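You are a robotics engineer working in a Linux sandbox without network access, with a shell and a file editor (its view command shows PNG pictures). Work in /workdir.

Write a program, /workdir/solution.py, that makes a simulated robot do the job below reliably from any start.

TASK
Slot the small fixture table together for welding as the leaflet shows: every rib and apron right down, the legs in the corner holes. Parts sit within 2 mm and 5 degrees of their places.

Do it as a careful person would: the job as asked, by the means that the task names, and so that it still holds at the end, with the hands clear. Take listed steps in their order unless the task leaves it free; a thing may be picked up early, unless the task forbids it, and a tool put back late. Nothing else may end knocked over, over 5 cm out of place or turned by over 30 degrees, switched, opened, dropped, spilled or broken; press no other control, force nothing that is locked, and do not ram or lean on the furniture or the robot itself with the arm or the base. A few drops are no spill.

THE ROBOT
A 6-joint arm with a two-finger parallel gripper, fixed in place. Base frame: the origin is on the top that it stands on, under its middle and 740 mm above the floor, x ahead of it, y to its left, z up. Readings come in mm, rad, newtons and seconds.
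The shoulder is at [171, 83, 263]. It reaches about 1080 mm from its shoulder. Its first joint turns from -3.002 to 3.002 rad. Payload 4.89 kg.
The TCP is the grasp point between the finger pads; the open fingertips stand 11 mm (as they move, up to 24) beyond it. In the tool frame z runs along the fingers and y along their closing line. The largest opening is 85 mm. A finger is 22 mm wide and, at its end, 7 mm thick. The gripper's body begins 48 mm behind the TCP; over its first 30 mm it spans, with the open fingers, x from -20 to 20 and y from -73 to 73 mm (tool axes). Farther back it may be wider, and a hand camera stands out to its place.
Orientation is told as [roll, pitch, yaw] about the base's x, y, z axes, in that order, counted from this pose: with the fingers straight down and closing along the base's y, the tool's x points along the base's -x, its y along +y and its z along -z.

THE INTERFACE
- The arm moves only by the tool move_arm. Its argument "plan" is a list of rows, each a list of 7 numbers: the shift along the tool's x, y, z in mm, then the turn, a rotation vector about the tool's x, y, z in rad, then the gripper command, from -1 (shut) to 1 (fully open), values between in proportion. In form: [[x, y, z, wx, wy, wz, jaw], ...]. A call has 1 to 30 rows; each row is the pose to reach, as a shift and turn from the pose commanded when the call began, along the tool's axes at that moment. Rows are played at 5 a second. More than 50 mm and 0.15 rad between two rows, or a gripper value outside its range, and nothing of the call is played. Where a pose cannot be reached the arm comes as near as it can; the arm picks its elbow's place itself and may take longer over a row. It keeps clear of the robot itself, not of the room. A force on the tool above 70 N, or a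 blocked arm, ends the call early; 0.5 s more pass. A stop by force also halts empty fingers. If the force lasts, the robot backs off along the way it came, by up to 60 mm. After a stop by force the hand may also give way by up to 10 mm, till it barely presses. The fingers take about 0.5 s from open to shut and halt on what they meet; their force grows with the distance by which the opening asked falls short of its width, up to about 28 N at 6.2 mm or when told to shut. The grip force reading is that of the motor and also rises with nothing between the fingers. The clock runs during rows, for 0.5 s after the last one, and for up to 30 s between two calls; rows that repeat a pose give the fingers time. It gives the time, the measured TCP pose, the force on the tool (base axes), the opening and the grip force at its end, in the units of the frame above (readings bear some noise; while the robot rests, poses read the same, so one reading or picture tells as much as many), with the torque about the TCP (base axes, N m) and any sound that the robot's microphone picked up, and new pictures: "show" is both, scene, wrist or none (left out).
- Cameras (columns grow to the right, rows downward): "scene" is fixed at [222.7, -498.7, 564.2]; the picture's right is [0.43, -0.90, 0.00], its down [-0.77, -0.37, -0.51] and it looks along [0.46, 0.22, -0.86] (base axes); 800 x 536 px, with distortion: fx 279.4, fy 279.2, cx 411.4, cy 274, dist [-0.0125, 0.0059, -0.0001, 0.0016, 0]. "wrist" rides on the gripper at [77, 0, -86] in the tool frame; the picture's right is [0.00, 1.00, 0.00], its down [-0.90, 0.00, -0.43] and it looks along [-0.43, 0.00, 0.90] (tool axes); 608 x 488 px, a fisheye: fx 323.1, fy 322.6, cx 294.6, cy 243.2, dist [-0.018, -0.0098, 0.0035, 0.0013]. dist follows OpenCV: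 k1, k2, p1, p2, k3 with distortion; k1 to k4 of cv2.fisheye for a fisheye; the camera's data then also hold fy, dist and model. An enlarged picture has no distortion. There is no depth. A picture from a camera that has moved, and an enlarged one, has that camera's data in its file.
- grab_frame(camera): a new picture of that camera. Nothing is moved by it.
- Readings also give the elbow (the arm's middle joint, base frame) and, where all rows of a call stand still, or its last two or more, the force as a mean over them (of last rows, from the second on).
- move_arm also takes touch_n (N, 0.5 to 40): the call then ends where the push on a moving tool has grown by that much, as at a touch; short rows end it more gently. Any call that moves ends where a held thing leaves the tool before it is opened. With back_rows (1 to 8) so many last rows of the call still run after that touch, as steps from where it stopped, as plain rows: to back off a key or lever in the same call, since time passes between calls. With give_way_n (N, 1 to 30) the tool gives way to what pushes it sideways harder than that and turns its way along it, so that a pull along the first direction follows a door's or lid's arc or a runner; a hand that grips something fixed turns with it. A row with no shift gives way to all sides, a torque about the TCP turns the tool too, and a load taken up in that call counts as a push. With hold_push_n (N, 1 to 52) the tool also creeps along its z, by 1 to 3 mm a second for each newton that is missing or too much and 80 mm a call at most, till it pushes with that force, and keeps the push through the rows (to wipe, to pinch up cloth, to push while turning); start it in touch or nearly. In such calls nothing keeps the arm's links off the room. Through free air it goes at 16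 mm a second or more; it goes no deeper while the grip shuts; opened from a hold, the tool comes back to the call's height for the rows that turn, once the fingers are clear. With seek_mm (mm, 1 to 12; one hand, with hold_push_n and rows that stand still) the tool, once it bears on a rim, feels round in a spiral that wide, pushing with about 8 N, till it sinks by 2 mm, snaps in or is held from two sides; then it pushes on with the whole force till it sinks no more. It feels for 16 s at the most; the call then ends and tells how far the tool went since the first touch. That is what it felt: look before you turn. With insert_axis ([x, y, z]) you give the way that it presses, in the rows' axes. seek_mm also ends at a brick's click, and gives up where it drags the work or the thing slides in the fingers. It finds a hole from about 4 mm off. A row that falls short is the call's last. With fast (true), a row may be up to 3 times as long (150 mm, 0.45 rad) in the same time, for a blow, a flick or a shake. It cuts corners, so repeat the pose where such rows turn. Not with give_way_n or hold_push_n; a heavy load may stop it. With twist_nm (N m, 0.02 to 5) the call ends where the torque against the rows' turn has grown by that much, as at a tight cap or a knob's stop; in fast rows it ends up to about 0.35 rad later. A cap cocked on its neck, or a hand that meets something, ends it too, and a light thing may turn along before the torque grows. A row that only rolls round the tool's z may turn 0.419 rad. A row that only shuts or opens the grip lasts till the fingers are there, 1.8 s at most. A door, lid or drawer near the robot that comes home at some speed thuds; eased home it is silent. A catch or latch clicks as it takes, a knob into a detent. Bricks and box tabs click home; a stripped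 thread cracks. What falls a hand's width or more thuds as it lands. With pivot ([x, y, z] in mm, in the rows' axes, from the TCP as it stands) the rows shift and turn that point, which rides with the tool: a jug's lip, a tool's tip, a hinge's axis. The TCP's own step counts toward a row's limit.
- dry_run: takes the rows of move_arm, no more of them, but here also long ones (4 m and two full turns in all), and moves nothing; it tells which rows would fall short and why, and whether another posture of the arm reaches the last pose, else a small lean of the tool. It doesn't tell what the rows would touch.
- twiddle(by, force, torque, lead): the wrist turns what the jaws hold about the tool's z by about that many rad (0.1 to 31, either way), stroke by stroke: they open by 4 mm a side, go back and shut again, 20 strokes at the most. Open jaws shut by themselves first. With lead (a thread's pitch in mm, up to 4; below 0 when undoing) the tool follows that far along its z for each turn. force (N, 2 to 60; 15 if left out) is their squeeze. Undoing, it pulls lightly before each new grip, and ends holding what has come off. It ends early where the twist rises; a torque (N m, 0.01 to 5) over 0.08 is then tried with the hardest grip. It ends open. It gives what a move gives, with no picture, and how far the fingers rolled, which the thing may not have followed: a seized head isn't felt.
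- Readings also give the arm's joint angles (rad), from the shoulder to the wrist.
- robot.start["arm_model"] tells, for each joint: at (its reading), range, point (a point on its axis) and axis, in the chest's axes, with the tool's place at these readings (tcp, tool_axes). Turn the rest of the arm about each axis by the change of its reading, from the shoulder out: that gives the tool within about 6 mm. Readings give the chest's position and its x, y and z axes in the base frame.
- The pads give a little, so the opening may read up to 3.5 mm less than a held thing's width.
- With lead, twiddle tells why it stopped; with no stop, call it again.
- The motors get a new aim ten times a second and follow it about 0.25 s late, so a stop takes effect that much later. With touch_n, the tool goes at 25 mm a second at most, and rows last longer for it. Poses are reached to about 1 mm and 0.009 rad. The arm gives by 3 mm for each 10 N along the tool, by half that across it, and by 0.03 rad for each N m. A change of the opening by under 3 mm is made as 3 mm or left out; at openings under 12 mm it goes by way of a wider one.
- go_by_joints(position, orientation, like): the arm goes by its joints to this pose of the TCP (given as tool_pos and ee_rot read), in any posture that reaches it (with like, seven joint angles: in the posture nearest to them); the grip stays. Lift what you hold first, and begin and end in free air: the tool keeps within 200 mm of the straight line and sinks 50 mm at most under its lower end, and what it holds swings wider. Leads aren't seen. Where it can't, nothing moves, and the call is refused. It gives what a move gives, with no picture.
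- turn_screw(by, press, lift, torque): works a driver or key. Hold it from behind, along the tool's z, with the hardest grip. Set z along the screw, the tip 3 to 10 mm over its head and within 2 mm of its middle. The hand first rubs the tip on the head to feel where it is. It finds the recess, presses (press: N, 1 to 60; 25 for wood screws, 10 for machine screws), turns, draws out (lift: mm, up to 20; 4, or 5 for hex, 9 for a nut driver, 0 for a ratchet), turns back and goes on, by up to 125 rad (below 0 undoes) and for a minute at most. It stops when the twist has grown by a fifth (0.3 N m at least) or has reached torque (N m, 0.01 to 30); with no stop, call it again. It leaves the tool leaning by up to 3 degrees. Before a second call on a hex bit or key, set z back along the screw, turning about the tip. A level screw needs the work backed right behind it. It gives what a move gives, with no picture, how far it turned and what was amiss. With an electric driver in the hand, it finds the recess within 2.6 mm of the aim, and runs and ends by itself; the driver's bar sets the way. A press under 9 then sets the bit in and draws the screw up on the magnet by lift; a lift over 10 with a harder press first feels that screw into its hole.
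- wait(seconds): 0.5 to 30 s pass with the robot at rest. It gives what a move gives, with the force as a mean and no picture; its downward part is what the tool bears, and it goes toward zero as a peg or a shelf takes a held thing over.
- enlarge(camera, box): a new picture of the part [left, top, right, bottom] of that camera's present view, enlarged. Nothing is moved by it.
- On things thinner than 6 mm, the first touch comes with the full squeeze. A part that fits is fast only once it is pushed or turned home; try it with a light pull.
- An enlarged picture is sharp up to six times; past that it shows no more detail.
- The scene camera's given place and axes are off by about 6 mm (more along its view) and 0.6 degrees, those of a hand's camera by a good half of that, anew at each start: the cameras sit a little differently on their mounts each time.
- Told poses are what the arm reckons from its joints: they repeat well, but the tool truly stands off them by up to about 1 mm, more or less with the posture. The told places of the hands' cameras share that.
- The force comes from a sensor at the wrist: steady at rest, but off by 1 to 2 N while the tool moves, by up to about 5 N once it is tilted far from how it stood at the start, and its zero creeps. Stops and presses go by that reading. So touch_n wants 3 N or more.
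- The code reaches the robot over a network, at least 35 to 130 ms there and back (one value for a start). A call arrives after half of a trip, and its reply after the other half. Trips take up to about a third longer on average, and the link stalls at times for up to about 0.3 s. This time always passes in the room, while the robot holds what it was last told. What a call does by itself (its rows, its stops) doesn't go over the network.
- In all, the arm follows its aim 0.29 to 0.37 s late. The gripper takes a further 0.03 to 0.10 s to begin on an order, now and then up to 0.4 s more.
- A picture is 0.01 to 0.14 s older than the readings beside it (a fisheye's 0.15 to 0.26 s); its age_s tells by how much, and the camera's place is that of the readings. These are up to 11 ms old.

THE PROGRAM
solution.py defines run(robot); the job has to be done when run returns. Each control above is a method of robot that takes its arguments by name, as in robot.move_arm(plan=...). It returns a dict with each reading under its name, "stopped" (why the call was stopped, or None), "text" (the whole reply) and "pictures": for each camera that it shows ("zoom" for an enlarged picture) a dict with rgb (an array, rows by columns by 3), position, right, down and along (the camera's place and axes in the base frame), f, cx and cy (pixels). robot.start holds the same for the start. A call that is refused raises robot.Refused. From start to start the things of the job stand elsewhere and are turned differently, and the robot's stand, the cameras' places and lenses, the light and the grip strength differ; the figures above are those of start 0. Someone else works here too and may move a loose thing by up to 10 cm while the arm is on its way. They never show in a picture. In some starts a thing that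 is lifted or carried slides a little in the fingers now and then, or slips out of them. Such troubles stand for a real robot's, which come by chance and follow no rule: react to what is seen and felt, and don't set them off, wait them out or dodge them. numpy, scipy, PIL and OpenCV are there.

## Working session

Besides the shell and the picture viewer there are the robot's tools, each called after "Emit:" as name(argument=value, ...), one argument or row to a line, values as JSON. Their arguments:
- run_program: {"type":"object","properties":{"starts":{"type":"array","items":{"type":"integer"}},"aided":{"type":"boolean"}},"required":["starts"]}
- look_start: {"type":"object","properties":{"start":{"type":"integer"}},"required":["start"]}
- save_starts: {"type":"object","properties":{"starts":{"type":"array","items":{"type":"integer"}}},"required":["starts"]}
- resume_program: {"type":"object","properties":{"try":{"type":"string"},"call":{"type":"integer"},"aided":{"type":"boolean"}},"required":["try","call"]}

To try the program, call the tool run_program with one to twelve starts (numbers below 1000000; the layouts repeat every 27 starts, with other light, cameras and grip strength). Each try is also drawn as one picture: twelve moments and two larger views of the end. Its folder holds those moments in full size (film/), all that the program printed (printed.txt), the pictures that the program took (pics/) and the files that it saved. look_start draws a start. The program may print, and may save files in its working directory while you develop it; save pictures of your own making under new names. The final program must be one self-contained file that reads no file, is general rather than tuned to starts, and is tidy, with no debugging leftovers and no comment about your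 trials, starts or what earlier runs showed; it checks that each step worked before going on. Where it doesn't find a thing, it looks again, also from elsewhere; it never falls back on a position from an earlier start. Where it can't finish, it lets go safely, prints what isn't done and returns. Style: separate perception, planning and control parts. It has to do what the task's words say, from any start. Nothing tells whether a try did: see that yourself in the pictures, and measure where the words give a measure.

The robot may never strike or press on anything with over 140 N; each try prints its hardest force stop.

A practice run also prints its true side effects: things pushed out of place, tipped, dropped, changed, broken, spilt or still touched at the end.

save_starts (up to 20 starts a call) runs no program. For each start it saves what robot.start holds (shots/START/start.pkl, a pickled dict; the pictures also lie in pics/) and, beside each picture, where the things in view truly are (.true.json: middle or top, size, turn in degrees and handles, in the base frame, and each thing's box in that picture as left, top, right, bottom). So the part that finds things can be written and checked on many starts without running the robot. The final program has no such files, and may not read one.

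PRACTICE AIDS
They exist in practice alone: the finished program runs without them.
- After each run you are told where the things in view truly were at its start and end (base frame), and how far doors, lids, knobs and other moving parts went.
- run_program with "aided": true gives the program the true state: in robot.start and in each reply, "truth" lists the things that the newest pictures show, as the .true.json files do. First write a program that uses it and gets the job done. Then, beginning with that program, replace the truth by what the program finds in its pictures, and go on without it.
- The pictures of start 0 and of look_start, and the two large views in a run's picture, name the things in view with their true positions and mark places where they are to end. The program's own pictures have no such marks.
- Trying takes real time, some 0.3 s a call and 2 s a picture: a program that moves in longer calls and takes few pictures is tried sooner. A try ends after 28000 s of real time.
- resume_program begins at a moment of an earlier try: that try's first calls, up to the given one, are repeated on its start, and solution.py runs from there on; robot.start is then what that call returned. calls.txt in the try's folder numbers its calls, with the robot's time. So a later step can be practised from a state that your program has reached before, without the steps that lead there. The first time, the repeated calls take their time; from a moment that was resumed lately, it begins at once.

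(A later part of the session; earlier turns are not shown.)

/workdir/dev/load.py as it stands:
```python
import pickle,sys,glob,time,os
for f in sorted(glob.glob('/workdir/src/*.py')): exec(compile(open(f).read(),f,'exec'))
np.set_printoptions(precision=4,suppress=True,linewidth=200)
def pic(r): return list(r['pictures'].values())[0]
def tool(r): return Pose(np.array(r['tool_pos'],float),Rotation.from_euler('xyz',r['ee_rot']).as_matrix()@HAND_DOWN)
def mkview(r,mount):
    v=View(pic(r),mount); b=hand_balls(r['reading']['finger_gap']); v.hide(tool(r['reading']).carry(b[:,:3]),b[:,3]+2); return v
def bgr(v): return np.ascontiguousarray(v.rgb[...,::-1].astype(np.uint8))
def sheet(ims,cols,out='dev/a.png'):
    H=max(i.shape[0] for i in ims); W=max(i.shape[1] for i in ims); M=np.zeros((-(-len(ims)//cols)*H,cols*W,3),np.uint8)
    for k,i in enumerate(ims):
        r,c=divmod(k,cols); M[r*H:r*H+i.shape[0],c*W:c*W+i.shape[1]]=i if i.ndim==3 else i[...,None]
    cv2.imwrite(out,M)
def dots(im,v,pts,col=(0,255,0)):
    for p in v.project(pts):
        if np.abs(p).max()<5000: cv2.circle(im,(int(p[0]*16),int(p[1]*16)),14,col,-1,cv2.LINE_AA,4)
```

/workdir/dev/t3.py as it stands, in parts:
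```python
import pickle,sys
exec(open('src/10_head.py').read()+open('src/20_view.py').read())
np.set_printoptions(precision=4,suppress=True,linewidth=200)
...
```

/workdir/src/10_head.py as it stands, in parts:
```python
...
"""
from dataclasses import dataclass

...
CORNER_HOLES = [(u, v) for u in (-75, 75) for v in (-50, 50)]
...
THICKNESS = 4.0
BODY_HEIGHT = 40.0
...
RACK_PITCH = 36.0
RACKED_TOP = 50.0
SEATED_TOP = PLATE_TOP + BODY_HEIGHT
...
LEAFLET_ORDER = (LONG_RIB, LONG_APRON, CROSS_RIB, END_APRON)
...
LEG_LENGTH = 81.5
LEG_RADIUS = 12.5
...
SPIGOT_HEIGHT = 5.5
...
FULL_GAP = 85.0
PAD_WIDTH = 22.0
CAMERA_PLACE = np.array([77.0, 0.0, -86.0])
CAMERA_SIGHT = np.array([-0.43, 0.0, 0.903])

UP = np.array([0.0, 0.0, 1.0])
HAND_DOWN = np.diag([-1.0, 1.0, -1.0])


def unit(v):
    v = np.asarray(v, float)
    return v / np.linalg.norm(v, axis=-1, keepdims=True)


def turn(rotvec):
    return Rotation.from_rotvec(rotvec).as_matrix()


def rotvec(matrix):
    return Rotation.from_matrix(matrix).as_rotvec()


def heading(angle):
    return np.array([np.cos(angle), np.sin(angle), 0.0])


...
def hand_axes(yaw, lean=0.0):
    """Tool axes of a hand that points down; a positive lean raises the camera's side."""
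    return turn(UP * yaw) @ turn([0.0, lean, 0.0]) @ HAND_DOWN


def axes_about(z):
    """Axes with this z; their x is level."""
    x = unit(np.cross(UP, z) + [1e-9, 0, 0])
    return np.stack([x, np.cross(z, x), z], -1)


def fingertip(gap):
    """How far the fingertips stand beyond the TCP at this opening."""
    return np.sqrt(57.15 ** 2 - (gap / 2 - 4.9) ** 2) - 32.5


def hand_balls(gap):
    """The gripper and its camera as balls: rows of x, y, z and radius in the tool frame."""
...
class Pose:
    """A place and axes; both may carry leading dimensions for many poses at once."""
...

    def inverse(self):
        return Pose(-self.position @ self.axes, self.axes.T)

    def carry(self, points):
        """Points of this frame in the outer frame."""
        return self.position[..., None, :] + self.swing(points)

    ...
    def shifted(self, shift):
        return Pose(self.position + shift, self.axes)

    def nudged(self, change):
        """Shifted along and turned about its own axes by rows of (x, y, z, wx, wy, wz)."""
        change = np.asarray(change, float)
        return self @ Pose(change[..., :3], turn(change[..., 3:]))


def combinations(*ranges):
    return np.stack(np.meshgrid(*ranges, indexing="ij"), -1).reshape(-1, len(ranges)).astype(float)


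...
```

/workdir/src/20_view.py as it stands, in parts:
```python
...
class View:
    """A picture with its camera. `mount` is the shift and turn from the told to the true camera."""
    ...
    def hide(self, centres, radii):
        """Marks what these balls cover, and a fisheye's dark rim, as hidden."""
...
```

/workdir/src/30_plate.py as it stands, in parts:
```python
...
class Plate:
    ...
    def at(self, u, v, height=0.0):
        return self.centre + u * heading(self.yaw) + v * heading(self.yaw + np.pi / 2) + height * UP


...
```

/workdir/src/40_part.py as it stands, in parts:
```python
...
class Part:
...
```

```bash
cd /workdir && sed -i 's/^RACKED_TOP = 50.0/RACKED_TOP = 49.5/' src/10_head.py && cat > src/60_reach.py <<'E'
# ======================================================================================
# Planning: what the arm reaches and what the hand keeps clear of
# ======================================================================================

class Reach:
    """Closed-form kinematics of the arm, in the posture with the elbow up."""

    def __init__(self, start):
        model, chest = start["arm_model"], np.array(start["chest position"], float)
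        points, axes = np.array(model["point"]) + chest, np.array(model["axis"])
        in_plane = points - np.outer(points @ axes[1], axes[1])
        self.shoulder = np.array([*points[0, :2], points[1, 2]])
        self.stretch = np.linalg.norm(in_plane[3] - in_plane[1]) + np.linalg.norm(in_plane[4] - in_plane[3])
        self.side_offset = (points[5] - self.shoulder) @ axes[1]
        self.wrist_length = abs((points[6] - points[5]) @ axes[5])
        self.hand_length = (np.array(model["tcp"]) + chest - points[5]) @ axes[6]

    def wrist(self, position, pointing):
        """The wrist's last joint centre, the axis that leads to it, and the arm's sideways axis."""
        centre = position - self.hand_length * pointing
        x, y, _ = np.moveaxis(centre - self.shoulder, -1, 0)
        bearing = np.arctan2(y, x) - np.arcsin(self.side_offset / np.maximum(np.hypot(x, y), self.side_offset))
        side = np.stack([-np.sin(bearing), np.cos(bearing), 0 * bearing], -1)
        return centre, unit(np.cross(pointing, side)), side

    def roll(self, pose):
        """The angle of the last joint."""
        link = self.wrist(pose.position, pose.axes[..., 2])[1]
        return np.arctan2((pose.axes[..., 1] * link).sum(-1), -(pose.axes[..., 0] * link).sum(-1))

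    def rolled(self, position, pointing, roll):
        link = self.wrist(position, pointing)[1]
        x = -np.cos(roll)[..., None] * link - np.sin(roll)[..., None] * np.cross(pointing, link)
        return Pose(position, np.stack([x, np.cross(pointing, x), pointing], -1))

    def allows(self, pose, spare=8.0):
        centre, link, side = self.wrist(pose.position, pose.axes[..., 2])
        stretch = np.linalg.norm(centre - self.wrist_length * link - self.side_offset * side - self.shoulder, axis=-1)
        sideways = np.abs((pose.axes[..., 2] * side).sum(-1))
        return (stretch < self.stretch - spare) & (stretch > 260) & (sideways < 0.9) & (np.abs(self.roll(pose)) < 2.95)

    def wrist_balls(self, pose):
        """Centres of balls of WRIST_RADIUS that cover the wrist."""
        centre, link, side = self.wrist(pose.position, pose.axes[..., 2])
        second = centre - self.wrist_length * link
        return np.stack([centre, second, second - self.side_offset / 2 * side, second - self.side_offset * side], -2)

    def line(self, start, goal, shares):
        """Poses on the straight way between two poses that keeps the last joint within its range."""
        def blend(a, b):
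            return a + np.multiply.outer(shares, b - a)

        return self.rolled(blend(start.position, goal.position), unit(blend(start.axes[:, 2], goal.axes[:, 2])),
                           blend(self.roll(start), self.roll(goal)))


@dataclass
class Solid:
    """A box, or a cylinder about its z, with these half sizes."""
    pose: Pose
    half: tuple
    round: bool = False

    def distance(self, points):
        local = np.abs((points - self.pose.position) @ self.pose.axes)
        if self.round:
            local = np.stack([np.hypot(local[..., 0], local[..., 1]), 0 * local[..., 0], local[..., 2]], -1)
        outside = local - self.half
        return np.linalg.norm(np.maximum(outside, 0), axis=-1) + np.minimum(outside.max(-1), 0)


def block(middle, angle, length, width, height):
    """A box that stands on the bench."""
    return Solid(Pose(np.array([*middle[:2], height / 2]), turn(UP * angle)), (length / 2, width / 2, height / 2))


def leg_solid(leg):
    return Solid(leg.nudged([0, 0, -LEG_LENGTH / 2, 0, 0, 0]), (LEG_RADIUS, LEG_RADIUS, LEG_LENGTH / 2), True)


def part_solid(part):
    return Solid(part.pose.nudged([0, 0, -BODY_HEIGHT / 2, 0, 0, 0]),
                 (part.kind.length / 2, THICKNESS / 2, BODY_HEIGHT / 2))


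def leg_balls(leg):
    depths = np.linspace(LEG_RADIUS, LEG_LENGTH - LEG_RADIUS, 6)
    return np.column_stack([leg.carry(np.outer(depths, -UP)), np.full(6, LEG_RADIUS + 2)])


def part_balls(part):
    points = combinations(np.linspace(-0.5, 0.5, 23) * part.kind.length, [0], [-2, -BODY_HEIGHT / 2, -BODY_HEIGHT - 3])
    return np.column_stack([part.pose.carry(points), np.full(len(points), 3.0)])


def clearance(hands, balls, solids, reach=None):
    """The least distance from these balls of the tool frame (and the wrist) to the solids, for each pose."""
    centres, radii = hands.carry(balls[:, :3]), balls[:, 3]
    if reach is not None:
        centres = np.concatenate([centres, reach.wrist_balls(hands)], -2)
        radii = np.concatenate([radii, np.full(4, WRIST_RADIUS)])
    least = np.full(centres.shape[:-2], 50.0)
    for solid in solids:
        near = solid.distance(centres.reshape(-1, len(radii), 3).mean(0))
        spread = np.linalg.norm(np.ptp(centres.reshape(-1, len(radii), 3), axis=0), axis=-1)
        close = near - spread - radii < 50
        if close.any():
            least = np.minimum(least, (solid.distance(centres[..., close, :]) - radii[close]).min(-1))
    return least


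def plan_travel(reach, start, goal, balls, solids):
    """The corners of the lowest way from start to goal that passes clear over everything."""
    for height in np.arange(min(start.position[2], goal.position[2]), 380, 10.0):
        first, second = (pose.shifted(max(height - pose.position[2], 0) * UP) for pose in (start, goal))
        way = reach.line(first, second, np.linspace(0, 1, 30))
        if clearance(way, balls, solids).min() > TRAVEL_MARGIN:
            break
    return [first, second, goal]


def viewpoint(reach, target, distance, yaws, leans):
    """The first reachable hand pose, by these yaws and leans, that has `target` in the camera's middle."""
    for lean in leans:
        for yaw in yaws:
            axes = hand_axes(yaw, lean)
            pose = Pose(target - axes @ (CAMERA_PLACE + distance * CAMERA_SIGHT), axes)
            if reach.allows(pose):
                return pose
    return None


E
cat > src/65_grasp.py <<'E'
# ======================================================================================
# Planning: grasps
# ======================================================================================

PART_GAP = 17.0  # opening that passes between the parts in a rack
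PART_DEPTH = 21.0  # how far the fingertips reach down a part's faces
PART_LEAN = 0.17  # lets the camera see the held part's end and keeps the wrist high
LEG_GAP = 38.0
APPROACH = 45.0


def seat(plate, kind, place):
    """The pose of a part that is right down in its place."""
    yaw = plate.yaw + (0 if kind.lengthwise else np.pi / 2)
    return Pose(plate.at(*place, BODY_HEIGHT), turn(UP * yaw))


def flipped(pose):
    """The same place for a part, end for end."""
    return pose.nudged([0, 0, 0, 0, 0, np.pi])


def top_grip(lean, depth=PART_DEPTH, along=0.0):
    """The hand's pose, in a part's frame, that takes it by the faces at its top edge."""
    axes = hand_axes(0, lean)
    return Pose(np.array([along, 0, -depth]) - fingertip(THICKNESS) * axes[:, 2], axes)


def facing(reach, pose):
    """This part pose or its flipped twin: the one that needs less roll of the hand."""
    return min((pose, flipped(pose)), key=lambda p: abs(reach.roll(p @ top_grip(0)) + 0.5))


def rack_grasp(reach, pose):
    """The hand's pose on a racked part, with as much of the wanted lean as the arm reaches."""
    for lean in np.arange(PART_LEAN, -0.3, -0.02):
        hand = facing(reach, pose) @ top_grip(lean)
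        if reach.allows(hand) and reach.allows(hand.shifted(75 * UP), 4):
            return hand
    return None


@dataclass
class LegGrip:
    """A way to hold a leg: the hand's pose in the leg's frame, and how the pads bear on it."""
    hand: Pose
    contact: float
    lever: float


def leg_grips():
    grips = []
    depths = np.arange(3.0, LEG_LENGTH - SPIGOT_HEIGHT)
    tip = fingertip(2 * LEG_RADIUS)
    for slant in np.radians(np.arange(-135, 136, 15)):
        axes = hand_axes(0, slant)
        for depth, overlap in combinations((10, 16, 24, 32, 40, 48), (-3, 0, 3, 8, 13)):
            hand = Pose(-depth * UP - (tip - overlap) * axes[:, 2], axes)
            x, _, z = hand.inverse().carry(np.outer(depths, -UP)).T
            touching = depths[(np.abs(x) < PAD_WIDTH / 2) & (z < tip) & (z > tip - 36)]
            if len(touching) >= 8:
                grips.append(LegGrip(hand, len(touching), abs(touching.mean() - 39)))
    return grips


def best_hand_on_leg(reach, leg, grip, solids):
    """The best of the hand's poses round the leg's axis for one grip, and its cost; or None."""
    spins = np.outer(np.radians(np.arange(0, 360, 7.5)), UP)
    hands = leg @ Pose(np.zeros_like(spins), turn(spins)) @ grip.hand
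    balls = np.concatenate([hand_balls(LEG_GAP) + [0, 0, fingertip(2 * LEG_RADIUS) - fingertip(LEG_GAP), 0],
                            CAMERA_BALLS])
    usable = reach.allows(hands) & (hands.axes[:, 2, 2] < -0.45)
    hands = hands[usable]
    above_bench = (hands.carry(balls[:, :3])[..., 2] - balls[:, 3]).min(-1)
    hands = hands[(above_bench > 1.2) & reach.allows(hands.shifted(90 * UP), 2)]
    if not len(hands.position):
        return None
    room = np.min([clearance(hands.nudged([0, 0, -back, 0, 0, 0]), balls, [*solids, leg_solid(leg)], reach)
                   for back in (0, APPROACH / 2, APPROACH)], 0)
    wide = clearance(hands, balls, solids, reach)
    cost = (np.arccos(-hands.axes[:, 2, 2]) + 2 * np.abs(hands.axes[:, 2, 1]) + 0.06 * np.abs(reach.roll(hands))
            + 3 / np.clip(wide, 3, 30) + np.where(room < 2.5, np.inf, 0))
    return (hands[np.argmin(cost)], cost.min()) if np.isfinite(cost.min()) else None


def plan_leg_move(reach, leg, target, solids):
    """The hand's poses to take a leg and to set it down at `target` with one grip; or None."""
    def weakness(grip):
        level = max(np.hypot(*pose.axes[:2, 2]) for pose in (leg, target))
        return (12 + level * grip.lever) / grip.contact

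    def least_tilt(grip):
        slant = np.arccos(-grip.hand.axes[2, 2])
        return sum(abs(slant - np.arccos(np.clip(pose.axes[2, 2], -1, 1))) for pose in (leg, target))

    best, lowest = None, np.inf
    for grip in sorted(leg_grips(), key=lambda grip: weakness(grip) + least_tilt(grip)):
        if weakness(grip) + least_tilt(grip) + 0.2 >= lowest:
            break
        place = weakness(grip) < 2.6 and best_hand_on_leg(reach, target, grip, solids)
        pick = place and best_hand_on_leg(reach, leg, grip, solids)
        if pick and weakness(grip) + pick[1] + place[1] < lowest:
            best, lowest = (pick[0], place[0]), weakness(grip) + pick[1] + place[1]
    return best


E
cat > src/70_arm.py <<'E'
# ======================================================================================
# Control: the arm and the hand camera
# ======================================================================================

class Setback(Exception):
    """A step did not work out; the job looks afresh and tries again."""


class Slipped(Setback):
    """The held thing has left the fingers."""


class Arm:
    def __init__(self, robot):
        self.robot = robot
        self.reach = Reach(robot.start)
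        self.mount = np.zeros(6)
        self.holding = False
        self._read(robot.start)
        self.aim = self.pose
        self.opening = self.gap

    def _read(self, reply):
        self.pose = Pose(np.array(reply["tool_pos"], float),
                         Rotation.from_euler("xyz", reply["ee_rot"]).as_matrix() @ HAND_DOWN)
        self.gap = float(reply["finger_gap"])
        self.force = np.array(reply["wrist_force"], float)

    def _play(self, poses, **options):
        """Plays the poses as rows; tells whether all of them ran."""
        jaw = float(np.clip(2 * self.opening / FULL_GAP - 1, -1, 1))
        for first in range(0, len(poses), 30):
            batch = poses[first:first + 30]
            steps = [self.aim.inverse() @ pose for pose in batch]
            reply = self.robot.move_arm(plan=[[*map(float, step.position), *map(float, rotvec(step.axes)), jaw]
                                              for step in steps], **options)
            self._read(reply)
            ran = not reply["stopped"] and "out of reach" not in reply["text"]
            self.aim = batch[-1] if ran and np.linalg.norm(self.pose.position - batch[-1].position) < 6 else self.pose
            if self.holding and self.gap < 1.0:
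                self.holding = False
                raise Slipped("the held thing slipped out of the fingers")
            if not ran:
                return False
        return True

    def _rows(self, start, goal, step):
        """Rows from start to goal, at most `step` apart, that begin and end gently."""
        for count in itertools.count(1):
            shares = np.arange(count + 1) / count
            line = self.reach.line(start, goal, shares - 0.09 * np.sin(2 * np.pi * shares))
            turns = rotvec(np.swapaxes(line.axes[:-1], 1, 2) @ line.axes[1:])
            if (np.linalg.norm(np.diff(line.position, axis=0), axis=1).max() <= step
                    and np.linalg.norm(turns, axis=1).max() <= 0.14):
                return [line[i] for i in range(1, count + 1)]

    def move(self, *goals, step=45.0, rest=0):
        """Goes through these poses in free air, and stays at the last for `rest` rows."""
        rows = [row for start, goal in zip((self.aim, *goals), goals) for row in self._rows(start, goal, step)]
        if not self._play(rows + rows[-1:] * rest):
            raise Setback("the arm did not get where it was sent")

    def feel(self, goal, force, step=4.0):
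        """Goes slowly towards a pose; tells whether it touched something on the way."""
        return not self._play(self._rows(self.aim, goal, step), touch_n=force)

    def settle(self, goal):
        """Brings the measured pose as near to `goal` as the joints allow."""
        self.move(goal, rest=2)
        for _ in range(3):
            shift, twist = goal.position - self.pose.position, rotvec(goal.axes @ self.pose.axes.T)
            if np.linalg.norm(shift) < 0.3 and np.linalg.norm(twist) < 0.003:
                break
            self.move(Pose(self.aim.position + 0.8 * shift, turn(0.8 * twist) @ self.aim.axes), rest=1)

    def press_down(self, force, seek=None):
        """Pushes straight down with this force; with `seek` it feels round for the way in."""
        options = {"seek_mm": seek} if seek else {}
        self._play([self.aim] * 4, hold_push_n=force, insert_axis=list(map(float, -self.aim.axes[2])), **options)
        self.aim = self.pose

    def open(self, gap):
        self.holding = False
        self.opening = gap
        self._play([self.aim] * 3)

    def grip(self, width):
        """Shuts the fingers on a thing of this width."""
        gap, self.opening = self.opening, 0.0
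        self._play([self.aim] * 4)
        self.holding = -3.6 < self.gap - width < 2.0 and self.gap > 1.0
        if not self.holding:
            self.open(gap)
            raise Setback("the fingers did not close on the thing")

    def look(self, box=None):
        """A new picture of the hand camera, enlarged if a box is given."""
        reply = self.robot.enlarge(camera="wrist", box=list(box)) if box else self.robot.grab_frame(camera="wrist")
        view = View(reply["pictures"]["zoom" if box else "wrist"], self.mount)
        balls = hand_balls(self.gap)
        view.hide(self.pose.carry(balls[:, :3]), balls[:, 3] + 1.5)
        return view


E
python - <<'E'
s=open('src/10_head.py').read()
s=s.replace('from dataclasses import','import itertools\nfrom dataclasses import')
s=s.replace('''CAMERA_SIGHT = np.array([-0.43, 0.0, 0.903])
''','''CAMERA_SIGHT = np.array([-0.43, 0.0, 0.903])
CAMERA_BALLS = np.array([[82.0, 0, -102, 28], [55, 0, -115, 28]])
WRIST_RADIUS = 60.0
TRAVEL_MARGIN = 12.0
''')
s=s.replace('''    def inverse(self):
        return Pose(-self.position @ self.axes, self.axes.T)''','''    def inverse(self):
        return Pose(-self.position @ self.axes, self.axes.T)''')
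open('src/10_head.py','w').write(s)
E
cat > dev/t15.py <<'E'
exec(open('dev/load.py').read())
import json
def layout(s):
    st=pickle.load(open(f'shots/{s}/start.pkl','rb')); T={}
    for f in glob.glob(f'shots/{s}/pics/*.true.json'):
        for t in json.load(open(f))['things']: T[t['name']+str(t['centre'])]=t
    return st,list(T.values())
if __name__=='__main__':
  for s in range(27):
    st,T=layout(s); R=Reach(st)
    rib=max([t for t in T if t['name']=='long rib'],key=lambda t:t['centre'][0],default=None)
    legs=[t for t in T if t['name']=='table leg']
    if rib is None: print(s,'no rib'); continue
    pl=Plate(np.array([round((rib['centre'][0]-24-30)/50)*50+30,round((rib['centre'][1]+310)/50)*50,6.]),np.pi/2)
    solids=[part_solid(Part(k,seat(pl,k,p))) for k in LEAFLET_ORDER for p in k.places]+[block(pl.centre+[110,-310,0],np.pi/2,190,30,12)]
    L=[]
    for t in legs:
        a=UP if t['tilt']==0 else (heading(np.radians(t['yaw']+90)) if t['tilt']==90 else None)
        if t['tilt']==90 and (a[0]<-.5 or a[1]>.5): a=-a
        if a is not None: L.append(Pose(np.array(t['centre'])+40.75*a,axes_about(a)))
    for i,l in enumerate(L):
        so=solids+[leg_solid(m) for m in L if m is not l]
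        hole=Pose(pl.at(*CORNER_HOLES[i],LEG_LENGTH-SPIGOT_HEIGHT),np.eye(3)); t0=time.time()
        p=plan_leg_move(R,l,hole,so); how='direct'
        if p is None:
            how='via'; p=plan_leg_move(R,l,Pose(pl.centre+[130,200,6.5],axes_about(heading(2.5))),so)
        if p is None: print(s,l.position.round(),'NONE',round(time.time()-t0,1)); continue
        g=l.inverse()@p[0]
        if p[0].axes[2,2]>-.999 or time.time()-t0>1: print(s,l.position.round(),l.axes[:,2].round(1),how,'pick z',p[0].axes[:,2].round(2),'y',p[0].axes[2,1].round(2),'camz',p[0].axes[2,0].round(2),'place z',p[1].axes[:,2].round(2),'tcp',g.position.round(),round(time.time()-t0,1))
E
python dev/t15.py
```

```text
0 [ 493. -833.   82.] [0. 0. 1.] direct pick z [ 0.1  -0.24 -0.97] y 0.0 camz -0.26 place z [ 0.1  -0.24 -0.97] tcp [-1.  3.  1.] 1.9
0 [ 440. -735.   87.] [0. 0. 1.] direct pick z [-0.1   0.24 -0.97] y 0.0 camz 0.26 place z [-0.03  0.26 -0.97] tcp [ 1. -3.  1.] 1.9
0 [ 392. -692.   82.] [0. 0. 1.] direct pick z [ 0.07 -0.25 -0.97] y 0.0 camz -0.26 place z [ 0.13 -0.22 -0.97] tcp [-1.  3.  1.] 1.9
0 [ 508. -610.   82.] [0. 0. 1.] direct pick z [-0.1   0.24 -0.97] y 0.0 camz 0.26 place z [-0.07  0.25 -0.97] tcp [ 1. -3.  1.] 1.2
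1 [ 502. -835.   82.] [0. 0. 1.] direct pick z [ 0.1  -0.24 -0.97] y 0.0 camz -0.26 place z [ 0.1  -0.24 -0.97] tcp [-1.  3.  1.] 1.5
1 [ 440. -735.   87.] [0. 0. 1.] direct pick z [-0.07  0.25 -0.97] y 0.0 camz 0.26 place z [-0.03  0.26 -0.97] tcp [ 1. -3.  1.] 1.5
1 [ 495. -424.   82.] [0. 0. 1.] direct pick z [-0.13  0.22 -0.97] y 0.0 camz 0.26 place z [-0.13  0.22 -0.97] tcp [ 1. -2.  1.] 1.5
2 [ 485. -861.   82.] [0. 0. 1.] direct pick z [ 0.07 -0.25 -0.97] y 0.0 camz -0.26 place z [ 0.1  -0.24 -0.97] tcp [-1.  3.  1.] 1.6
2 [ 440. -735.   87.] [0. 0. 1.] direct pick z [-0.07  0.25 -0.97] y 0.0 camz 0.26 place z [-0.03  0.26 -0.97] tcp [ 1. -3.  1.] 1.6
2 [ 510. -766.   82.] [0. 0. 1.] direct pick z [ 0.1  -0.24 -0.97] y 0.0 camz -0.26 place z [ 0.13 -0.22 -0.97] tcp [-1.  3.  1.] 1.5
2 [ 465. -574.   82.] [0. 0. 1.] direct pick z [-0.1   0.24 -0.97] y 0.0 camz 0.26 place z [-0.07  0.25 -0.97] tcp [ 1. -3.  1.] 1.3
3 [ 403. -948.   82.] [0. 0. 1.] direct pick z [ 0.13 -0.48 -0.87] y 0.0 camz -0.5 place z [ 0.13 -0.48 -0.87] tcp [-1.  5. -0.] 2.9
3 [ 511. -891.   82.] [0. 0. 1.] direct pick z [ 0.19 -0.46 -0.87] y 0.0 camz -0.5 place z [ 0.07 -0.5  -0.87] tcp [-2.  5. -0.] 2.7
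3 [ 506. -773.   82.] [0. 0. 1.] direct pick z [ 0.1  -0.24 -0.97] y 0.0 camz -0.26 place z [ 0.1  -0.24 -0.97] tcp [-1.  3.  1.] 1.5
3 [ 466. -647.   82.] [0. 0. 1.] direct pick z [-0.1   0.24 -0.97] y 0.0 camz 0.26 place z [-0.03  0.26 -0.97] tcp [ 1. -3.  1.] 1.7
4 [ 411. -949.   82.] [0. 0. 1.] direct pick z [ 0.19 -0.46 -0.87] y 0.0 camz -0.5 place z [ 0.13 -0.48 -0.87] tcp [-2.  5. -0.] 3.0
4 [ 490. -951.   82.] [0. 0. 1.] direct pick z [-0.   -0.71 -0.71] y 0.0 camz -0.71 place z [ 0.09 -0.7  -0.71] tcp [ 0.  8. -2.] 3.7
4 [ 408. -838.   82.] [0. 0. 1.] direct pick z [ 0.07 -0.25 -0.97] y 0.0 camz -0.26 place z [ 0.1  -0.24 -0.97] tcp [-1.  3.  1.] 1.5
4 [ 466. -672.   82.] [0. 0. 1.] direct pick z [-0.1   0.24 -0.97] y 0.0 camz 0.26 place z [-0.03  0.26 -0.97] tcp [ 1. -3.  1.] 1.6
5 [ 542. -845.   12.] [ 1.  0. -0.] via pick z [ 0.5   0.01 -0.87] y 0.0 camz 0.5 place z [-0.4   0.3  -0.87] tcp [ -0.  18. -51.] 5.2
5 [ 503. -772.   82.] [0. 0. 1.] direct pick z [ 0.1  -0.24 -0.97] y 0.0 camz -0.26 place z [ 0.03 -0.26 -0.97] tcp [-1.  3.  1.] 1.5
5 [ 494. -629.   82.] [0. 0. 1.] direct pick z [-0.1   0.24 -0.97] y 0.0 camz 0.26 place z [-0.1   0.24 -0.97] tcp [ 1. -3.  1.] 1.7
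5 [ 468. -497.   82.] [0. 0. 1.] direct pick z [-0.13  0.22 -0.97] y 0.0 camz 0.26 place z [-0.07  0.25 -0.97] tcp [ 1. -2.  1.] 1.5
6 [ 413. -994.   12.] [-0.1 -1.   0. ] via pick z [-0.05 -0.5  -0.87] y 0.0 camz 0.5 place z [-0.4   0.3  -0.87] tcp [  0.  18. -51.] 5.1
6 [ 472. -828.   82.] [0. 0. 1.] direct pick z [ 0.07 -0.25 -0.97] y 0.0 camz -0.26 place z [ 0.03 -0.26 -0.97] tcp [-1.  3.  1.] 1.5
6 [ 487. -592.   82.] [0. 0. 1.] direct pick z [ 0.03 -0.26 -0.97] y 0.0 camz -0.26 place z [ 0.1  -0.24 -0.97] tcp [-0.  3.  1.] 1.7
6 [ 483. -648.   82.] [0. 0. 1.] direct pick z [-0.03  0.26 -0.97] y 0.0 camz 0.26 place z [-0.03  0.26 -0.97] tcp [ 0. -3.  1.] 1.6
7 [ 497. -924.   82.] [0. 0. 1.] direct pick z [ 0.13 -0.48 -0.87] y 0.0 camz -0.5 place z [ 0.19 -0.46 -0.87] tcp [-1.  5. -0.] 3.0
7 [ 509. -836.   82.] [0. 0. 1.] direct pick z [ 0.1  -0.24 -0.97] y 0.0 camz -0.26 place z [ 0.03 -0.26 -0.97] tcp [-1.  3.  1.] 1.5
7 [ 511. -698.   82.] [0. 0. 1.] direct pick z [-0.1   0.24 -0.97] y 0.0 camz 0.26 place z [-0.1   0.24 -0.97] tcp [ 1. -3.  1.] 1.6
7 [ 468. -522.   82.] [0. 0. 1.] direct pick z [-0.13  0.22 -0.97] y 0.0 camz 0.26 place z [-0.07  0.25 -0.97] tcp [ 1. -2.  1.] 1.5
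8 [ 440. -885.   87.] [0. 0. 1.] direct pick z [ 0.07 -0.25 -0.97] y 0.0 camz -0.26 place z [ 0.07 -0.25 -0.97] tcp [-1.  3.  1.] 1.7
8 [ 504. -868.   82.] [0. 0. 1.] direct pick z [ 0.07 -0.25 -0.97] y 0.0 camz -0.26 place z [ 0.03 -0.26 -0.97] tcp [-1.  3.  1.] 1.5
8 [ 405. -775.   82.] [0. 0. 1.] direct pick z [ 0.07 -0.25 -0.97] y 0.0 camz -0.26 place z [ 0.1  -0.24 -0.97] tcp [-1.  3.  1.] 1.7
8 [ 461. -580.   82.] [0. 0. 1.] direct pick z [-0.1   0.24 -0.97] y 0.0 camz 0.26 place z [-0.03  0.26 -0.97] tcp [ 1. -3.  1.] 1.7
9 [ 473. -992.   12.] [ 0.2 -1.  -0. ] via pick z [ 0.22 -0.46 -0.86] y 0.13 camz -0.5 place z [-0.33  0.39 -0.86] tcp [ -3.  21. -52.] 5.2
9 [ 519. -875.   82.] [0. 0. 1.] direct pick z [ 0.19 -0.46 -0.87] y 0.0 camz -0.5 place z [ 0.07 -0.5  -0.87] tcp [-2.  5. -0.] 2.7
9 [ 516. -754.   82.] [0. 0. 1.] direct pick z [ 0.1  -0.24 -0.97] y 0.0 camz -0.26 place z [ 0.1  -0.24 -0.97] tcp [-1.  3.  1.] 1.5
9 [ 417. -667.   82.] [0. 0. 1.] direct pick z [-0.07  0.25 -0.97] y 0.0 camz 0.26 place z [-0.03  0.26 -0.97] tcp [ 1. -3.  1.] 1.7
10 [ 440. -885.   87.] [0. 0. 1.] direct pick z [ 0.07 -0.25 -0.97] y 0.0 camz -0.26 place z [ 0.07 -0.25 -0.97] tcp [-1.  3.  1.] 1.7
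10 [ 501. -846.   82.] [0. 0. 1.] direct pick z [ 0.03 -0.26 -0.97] y 0.0 camz -0.26 place z [ 0.03 -0.26 -0.97] tcp [-0.  3.  1.] 1.5
10 [ 492. -599.   82.] [0. 0. 1.] direct pick z [-0.1   0.24 -0.97] y 0.0 camz 0.26 place z [-0.1   0.24 -0.97] tcp [ 1. -3.  1.] 1.8
10 [ 485. -524.   82.] [0. 0. 1.] direct pick z [-0.13  0.22 -0.97] y 0.0 camz 0.26 place z [-0.03  0.26 -0.97] tcp [ 1. -2.  1.] 1.7
11 [ 449. -867.   82.] [0. 0. 1.] direct pick z [ 0.07 -0.25 -0.97] y 0.0 camz -0.26 place z [ 0.1  -0.24 -0.97] tcp [-1.  3.  1.] 1.7
11 [ 389. -673.   82.] [0. 0. 1.] direct pick z [-0.07  0.25 -0.97] y 0.0 camz 0.26 place z [-0.03  0.26 -0.97] tcp [ 1. -3.  1.] 1.7
11 [ 529. -654.   82.] [0. 0. 1.] direct pick z [-0.1   0.24 -0.97] y 0.0 camz 0.26 place z [-0.13  0.22 -0.97] tcp [ 1. -3.  1.] 1.6
11 [ 432. -568.   82.] [0. 0. 1.] direct pick z [-0.1   0.24 -0.97] y 0.0 camz 0.26 place z [-0.07  0.25 -0.97] tcp [ 1. -3.  1.] 1.4
12 [ 509. -899.   82.] [0. 0. 1.] direct pick z [ 0.19 -0.46 -0.87] y 0.0 camz -0.5 place z [ 0.13 -0.48 -0.87] tcp [-2.  5. -0.] 3.0
12 [ 516. -815.   82.] [0. 0. 1.] direct pick z [ 0.1  -0.24 -0.97] y 0.0 camz -0.26 place z [ 0.03 -0.26 -0.97] tcp [-1.  3.  1.] 1.5
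12 [ 385. -803.   82.] [0. 0. 1.] direct pick z [ 0.07 -0.25 -0.97] y 0.0 camz -0.26 place z [ 0.1  -0.24 -0.97] tcp [-1.  3.  1.] 1.5
12 [ 451. -670.   82.] [0. 0. 1.] direct pick z [-0.1   0.24 -0.97] y 0.0 camz 0.26 place z [-0.03  0.26 -0.97] tcp [ 1. -3.  1.] 1.7
13 [ 499. -902.   82.] [0. 0. 1.] direct pick z [ 0.3  -0.4  -0.87] y 0.0 camz -0.5 place z [ 0.13 -0.48 -0.87] tcp [-3.  4. -0.] 3.0
13 [ 521. -760.   82.] [0. 0. 1.] direct pick z [ 0.07 -0.25 -0.97] y 0.0 camz -0.26 place z [ 0.03 -0.26 -0.97] tcp [-1.  3.  1.] 1.6
13 [ 472. -805.   82.] [0. 0. 1.] direct pick z [-0.13 -0.22 -0.97] y 0.0 camz -0.26 place z [ 0.1  -0.24 -0.97] tcp [1. 2. 1.] 1.5
13 [ 384. -660.   82.] [0. 0. 1.] direct pick z [-0.07  0.25 -0.97] y 0.0 camz 0.26 place z [-0.03  0.26 -0.97] tcp [ 1. -3.  1.] 1.7
14 [ 389. -943.   82.] [0. 0. 1.] direct pick z [-0.07 -0.5  -0.87] y 0.0 camz -0.5 place z [ 0.13 -0.48 -0.87] tcp [ 1.  6. -0.] 3.1
14 [ 398. -883.   82.] [0. 0. 1.] direct pick z [ 0.07 -0.25 -0.97] y 0.0 camz -0.26 place z [ 0.03 -0.26 -0.97] tcp [-1.  3.  1.] 1.5
14 [ 387. -751.   82.] [0. 0. 1.] direct pick z [-0.07  0.25 -0.97] y 0.0 camz 0.26 place z [-0.1   0.24 -0.97] tcp [ 1. -3.  1.] 1.7
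14 [ 506. -594.   82.] [0. 0. 1.] direct pick z [-0.13  0.22 -0.97] y 0.0 camz 0.26 place z [-0.03  0.26 -0.97] tcp [ 1. -2.  1.] 1.7
15 [ 493. -941.   12.] NONE 5.5
15 [ 497. -876.   12.] [1. 0. 0.] via pick z [ 0.26 -0.13 -0.96] y 0.13 camz 0.26 place z [-0.21  0.15 -0.97] tcp [  3.  20. -45.] 4.8
15 [ 464. -751.   82.] [0. 0. 1.] direct pick z [ 0.1  -0.24 -0.97] y 0.0 camz -0.26 place z [ 0.07 -0.25 -0.97] tcp [-1.  3.  1.] 1.6
15 [ 381. -742.   82.] [0. 0. 1.] direct pick z [ 0.07 -0.25 -0.97] y 0.0 camz -0.26 place z [ 0.03 -0.26 -0.97] tcp [-1.  3.  1.] 1.7
16 [ 413. -872.   82.] [0. 0. 1.] direct pick z [ 0.07 -0.25 -0.97] y 0.0 camz -0.26 place z [ 0.1  -0.24 -0.97] tcp [-1.  3.  1.] 1.7
16 [ 440. -735.   87.] [0. 0. 1.] direct pick z [-0.07  0.25 -0.97] y 0.0 camz 0.26 place z [-0.03  0.26 -0.97] tcp [ 1. -3.  1.] 1.7
16 [ 508. -684.   82.] [0. 0. 1.] direct pick z [ 0.1  -0.24 -0.97] y 0.0 camz -0.26 place z [ 0.13 -0.22 -0.97] tcp [-1.  3.  1.] 1.6
16 [ 475. -510.   82.] [0. 0. 1.] direct pick z [-0.13  0.22 -0.97] y 0.0 camz 0.26 place z [-0.07  0.25 -0.97] tcp [ 1. -2.  1.] 1.4
17 [ 461. -846.   82.] [0. 0. 1.] direct pick z [ 0.07 -0.25 -0.97] y 0.0 camz -0.26 place z [ 0.1  -0.24 -0.97] tcp [-1.  3.  1.] 1.7
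17 [ 505. -778.   82.] [0. 0. 1.] direct pick z [ 0.1  -0.24 -0.97] y 0.0 camz -0.26 place z [ 0.03 -0.26 -0.97] tcp [-1.  3.  1.] 1.6
17 [ 480. -575.   82.] [0. 0. 1.] direct pick z [-0.1   0.24 -0.97] y 0.0 camz 0.26 place z [-0.13  0.22 -0.97] tcp [ 1. -3.  1.] 1.7
17 [ 384. -622.   82.] [0. 0. 1.] direct pick z [-0.07  0.25 -0.97] y 0.0 camz 0.26 place z [-0.07  0.25 -0.97] tcp [ 1. -3.  1.] 1.4
18 [ 541. -864.   12.] [ 1. -0.  0.] via pick z [ 0.25 -0.14 -0.96] y 0.13 camz 0.26 place z [-0.21  0.15 -0.97] tcp [  3.  20. -45.] 5.4
18 [ 389. -795.   82.] [0. 0. 1.] direct pick z [ 0.07 -0.25 -0.97] y 0.0 camz -0.26 place z [ 0.03 -0.26 -0.97] tcp [-1.  3.  1.] 1.7
18 [ 488. -660.   82.] [0. 0. 1.] direct pick z [-0.1   0.24 -0.97] y 0.0 camz 0.26 place z [-0.1   0.24 -0.97] tcp [ 1. -3.  1.] 1.8
18 [ 461. -567.   82.] [0. 0. 1.] direct pick z [ 0.1  -0.24 -0.97] y 0.0 camz -0.26 place z [ 0.03 -0.26 -0.97] tcp [-1.  3.  1.] 1.8
19 [ 480. -830.   82.] [0. 0. 1.] direct pick z [ 0.07 -0.25 -0.97] y 0.0 camz -0.26 place z [ 0.07 -0.25 -0.97] tcp [-1.  3.  1.] 1.9
19 [ 464. -770.   82.] [0. 0. 1.] direct pick z [ 0.1  -0.24 -0.97] y 0.0 camz -0.26 place z [-0.   -0.26 -0.97] tcp [-1.  3.  1.] 1.7
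19 [ 390. -835.   87.] [0. 0. 1.] direct pick z [ 0.07 -0.25 -0.97] y 0.0 camz -0.26 place z [ 0.07 -0.25 -0.97] tcp [-1.  3.  1.] 1.7
19 [ 433. -702.   82.] [0. 0. 1.] direct pick z [-0.07  0.25 -0.97] y 0.0 camz 0.26 place z [-0.03  0.26 -0.97] tcp [ 1. -3.  1.] 1.8
20 [ 365. -882.   82.] [0. 0. 1.] direct pick z [ 0.03 -0.26 -0.97] y 0.0 camz -0.26 place z [ 0.1  -0.24 -0.97] tcp [-0.  3.  1.] 1.8
20 [ 511. -776.   82.] [0. 0. 1.] direct pick z [ 0.1  -0.24 -0.97] y 0.0 camz -0.26 place z [ 0.03 -0.26 -0.97] tcp [-1.  3.  1.] 1.7
20 [ 471. -693.   82.] [0. 0. 1.] direct pick z [-0.1   0.24 -0.97] y 0.0 camz 0.26 place z [-0.13  0.22 -0.97] tcp [ 1. -3.  1.] 1.7
20 [ 462. -553.   82.] [0. 0. 1.] direct pick z [-0.1   0.24 -0.97] y 0.0 camz 0.26 place z [-0.07  0.25 -0.97] tcp [ 1. -3.  1.] 1.4
21 [ 494. -869.   82.] [0. 0. 1.] direct pick z [ 0.07 -0.25 -0.97] y 0.0 camz -0.26 place z [ 0.07 -0.25 -0.97] tcp [-1.  3.  1.] 1.7
21 [ 507. -785.   82.] [0. 0. 1.] direct pick z [ 0.25 -0.07 -0.97] y 0.0 camz -0.26 place z [ 0.03 -0.26 -0.97] tcp [-3.  1.  1.] 1.7
21 [ 440. -785.   87.] [0. 0. 1.] direct pick z [ 0.1  -0.24 -0.97] y 0.0 camz -0.26 place z [ 0.1  -0.24 -0.97] tcp [-1.  3.  1.] 1.7
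21 [ 513. -692.   82.] [0. 0. 1.] direct pick z [-0.1   0.24 -0.97] y 0.0 camz 0.26 place z [-0.03  0.26 -0.97] tcp [ 1. -3.  1.] 1.8
22 [ 477. -897.   82.] [0. 0. 1.] direct pick z [ 0.25 -0.43 -0.87] y 0.0 camz -0.5 place z [ 0.13 -0.48 -0.87] tcp [-3.  5. -0.] 3.2
22 [ 390. -835.   87.] [0. 0. 1.] direct pick z [ 0.21 -0.16 -0.97] y 0.0 camz -0.26 place z [-0.   -0.26 -0.97] tcp [-2.  2.  1.] 1.7
22 [ 448. -851.   82.] [0. 0. 1.] direct pick z [ 0.22 -0.13 -0.97] y 0.0 camz -0.26 place z [ 0.07 -0.25 -0.97] tcp [-2.  1.  1.] 1.7
22 [ 401. -637.   82.] [0. 0. 1.] direct pick z [-0.07  0.25 -0.97] y 0.0 camz 0.26 place z [-0.03  0.26 -0.97] tcp [ 1. -3.  1.] 1.8
23 [ 472. -954.   82.] [0. 0. 1.] direct pick z [ 0.19 -0.46 -0.87] y 0.0 camz -0.5 place z [ 0.13 -0.48 -0.87] tcp [-5. 13. -0.] 3.2
23 [ 476. -837.   82.] [0. 0. 1.] direct pick z [ 0.07 -0.25 -0.97] y 0.0 camz -0.26 place z [ 0.03 -0.26 -0.97] tcp [-1.  3.  1.] 1.6
23 [ 479. -658.   82.] [0. 0. 1.] direct pick z [ 0.1  -0.24 -0.97] y 0.0 camz -0.26 place z [ 0.1  -0.24 -0.97] tcp [-1.  3.  1.] 1.7
23 [ 477. -728.   82.] [0. 0. 1.] direct pick z [-0.07  0.25 -0.97] y 0.0 camz 0.26 place z [-0.03  0.26 -0.97] tcp [ 1. -3.  1.] 1.7
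24 [ 467. -905.   82.] [0. 0. 1.] direct pick z [-0.07 -0.5  -0.87] y 0.0 camz -0.5 place z [ 0.13 -0.48 -0.87] tcp [ 1.  6. -0.] 3.3
24 [ 472. -857.   82.] [0. 0. 1.] direct pick z [-0.03 -0.26 -0.97] y 0.0 camz -0.26 place z [-0.   -0.26 -0.97] tcp [0. 3. 1.] 1.6
24 [ 451. -704.   82.] [0. 0. 1.] direct pick z [-0.1   0.24 -0.97] y 0.0 camz 0.26 place z [-0.07  0.25 -0.97] tcp [ 1. -3.  1.] 1.8
24 [ 417. -610.   82.] [0. 0. 1.] direct pick z [ 0.1  -0.24 -0.97] y 0.0 camz -0.26 place z [ 0.03 -0.26 -0.97] tcp [-1.  3.  1.] 1.8
25 [ 492. -905.   82.] [0. 0. 1.] direct pick z [-0.   -0.5  -0.87] y 0.0 camz -0.5 place z [ 0.13 -0.48 -0.87] tcp [ 0.  6. -0.] 3.0
25 [ 491. -821.   82.] [0. 0. 1.] direct pick z [ 0.21 -0.16 -0.97] y 0.0 camz -0.26 place z [ 0.03 -0.26 -0.97] tcp [-2.  2.  1.] 1.6
25 [ 440. -785.   87.] [0. 0. 1.] direct pick z [ 0.13 -0.22 -0.97] y 0.0 camz -0.26 place z [ 0.1  -0.24 -0.97] tcp [-1.  2.  1.] 1.6
25 [ 499. -731.   82.] [0. 0. 1.] direct pick z [ 0.1  -0.24 -0.97] y 0.0 camz -0.26 place z [ 0.03 -0.26 -0.97] tcp [-1.  3.  1.] 1.6
26 [ 422. -942.   82.] [0. 0. 1.] direct pick z [ 0.13 -0.48 -0.87] y 0.0 camz -0.5 place z [ 0.13 -0.48 -0.87] tcp [-1.  5. -0.] 2.9
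26 [ 451. -861.   82.] [0. 0. 1.] direct pick z [-0.   -0.26 -0.97] y 0.0 camz -0.26 place z [-0.   -0.26 -0.97] tcp [0. 3. 1.] 1.6
26 [ 455. -812.   82.] [0. 0. 1.] direct pick z [-0.   -0.26 -0.97] y 0.0 camz -0.26 place z [ 0.07 -0.25 -0.97] tcp [0. 3. 1.] 1.5
26 [ 350. -695.   82.] [0. 0. 1.] direct pick z [ 0.03 -0.26 -0.97] y 0.0 camz -0.26 place z [ 0.03 -0.26 -0.97] tcp [-0.  3.  1.] 1.7/workdir/src/65_grasp.py:81: RuntimeWarning: invalid value encountered in arccos
  cost = (np.arccos(-hands.axes[:, 2, 2]) + 2 * np.abs(hands.axes[:, 2, 1]) + 0.06 * np.abs(reach.roll(hands))
```

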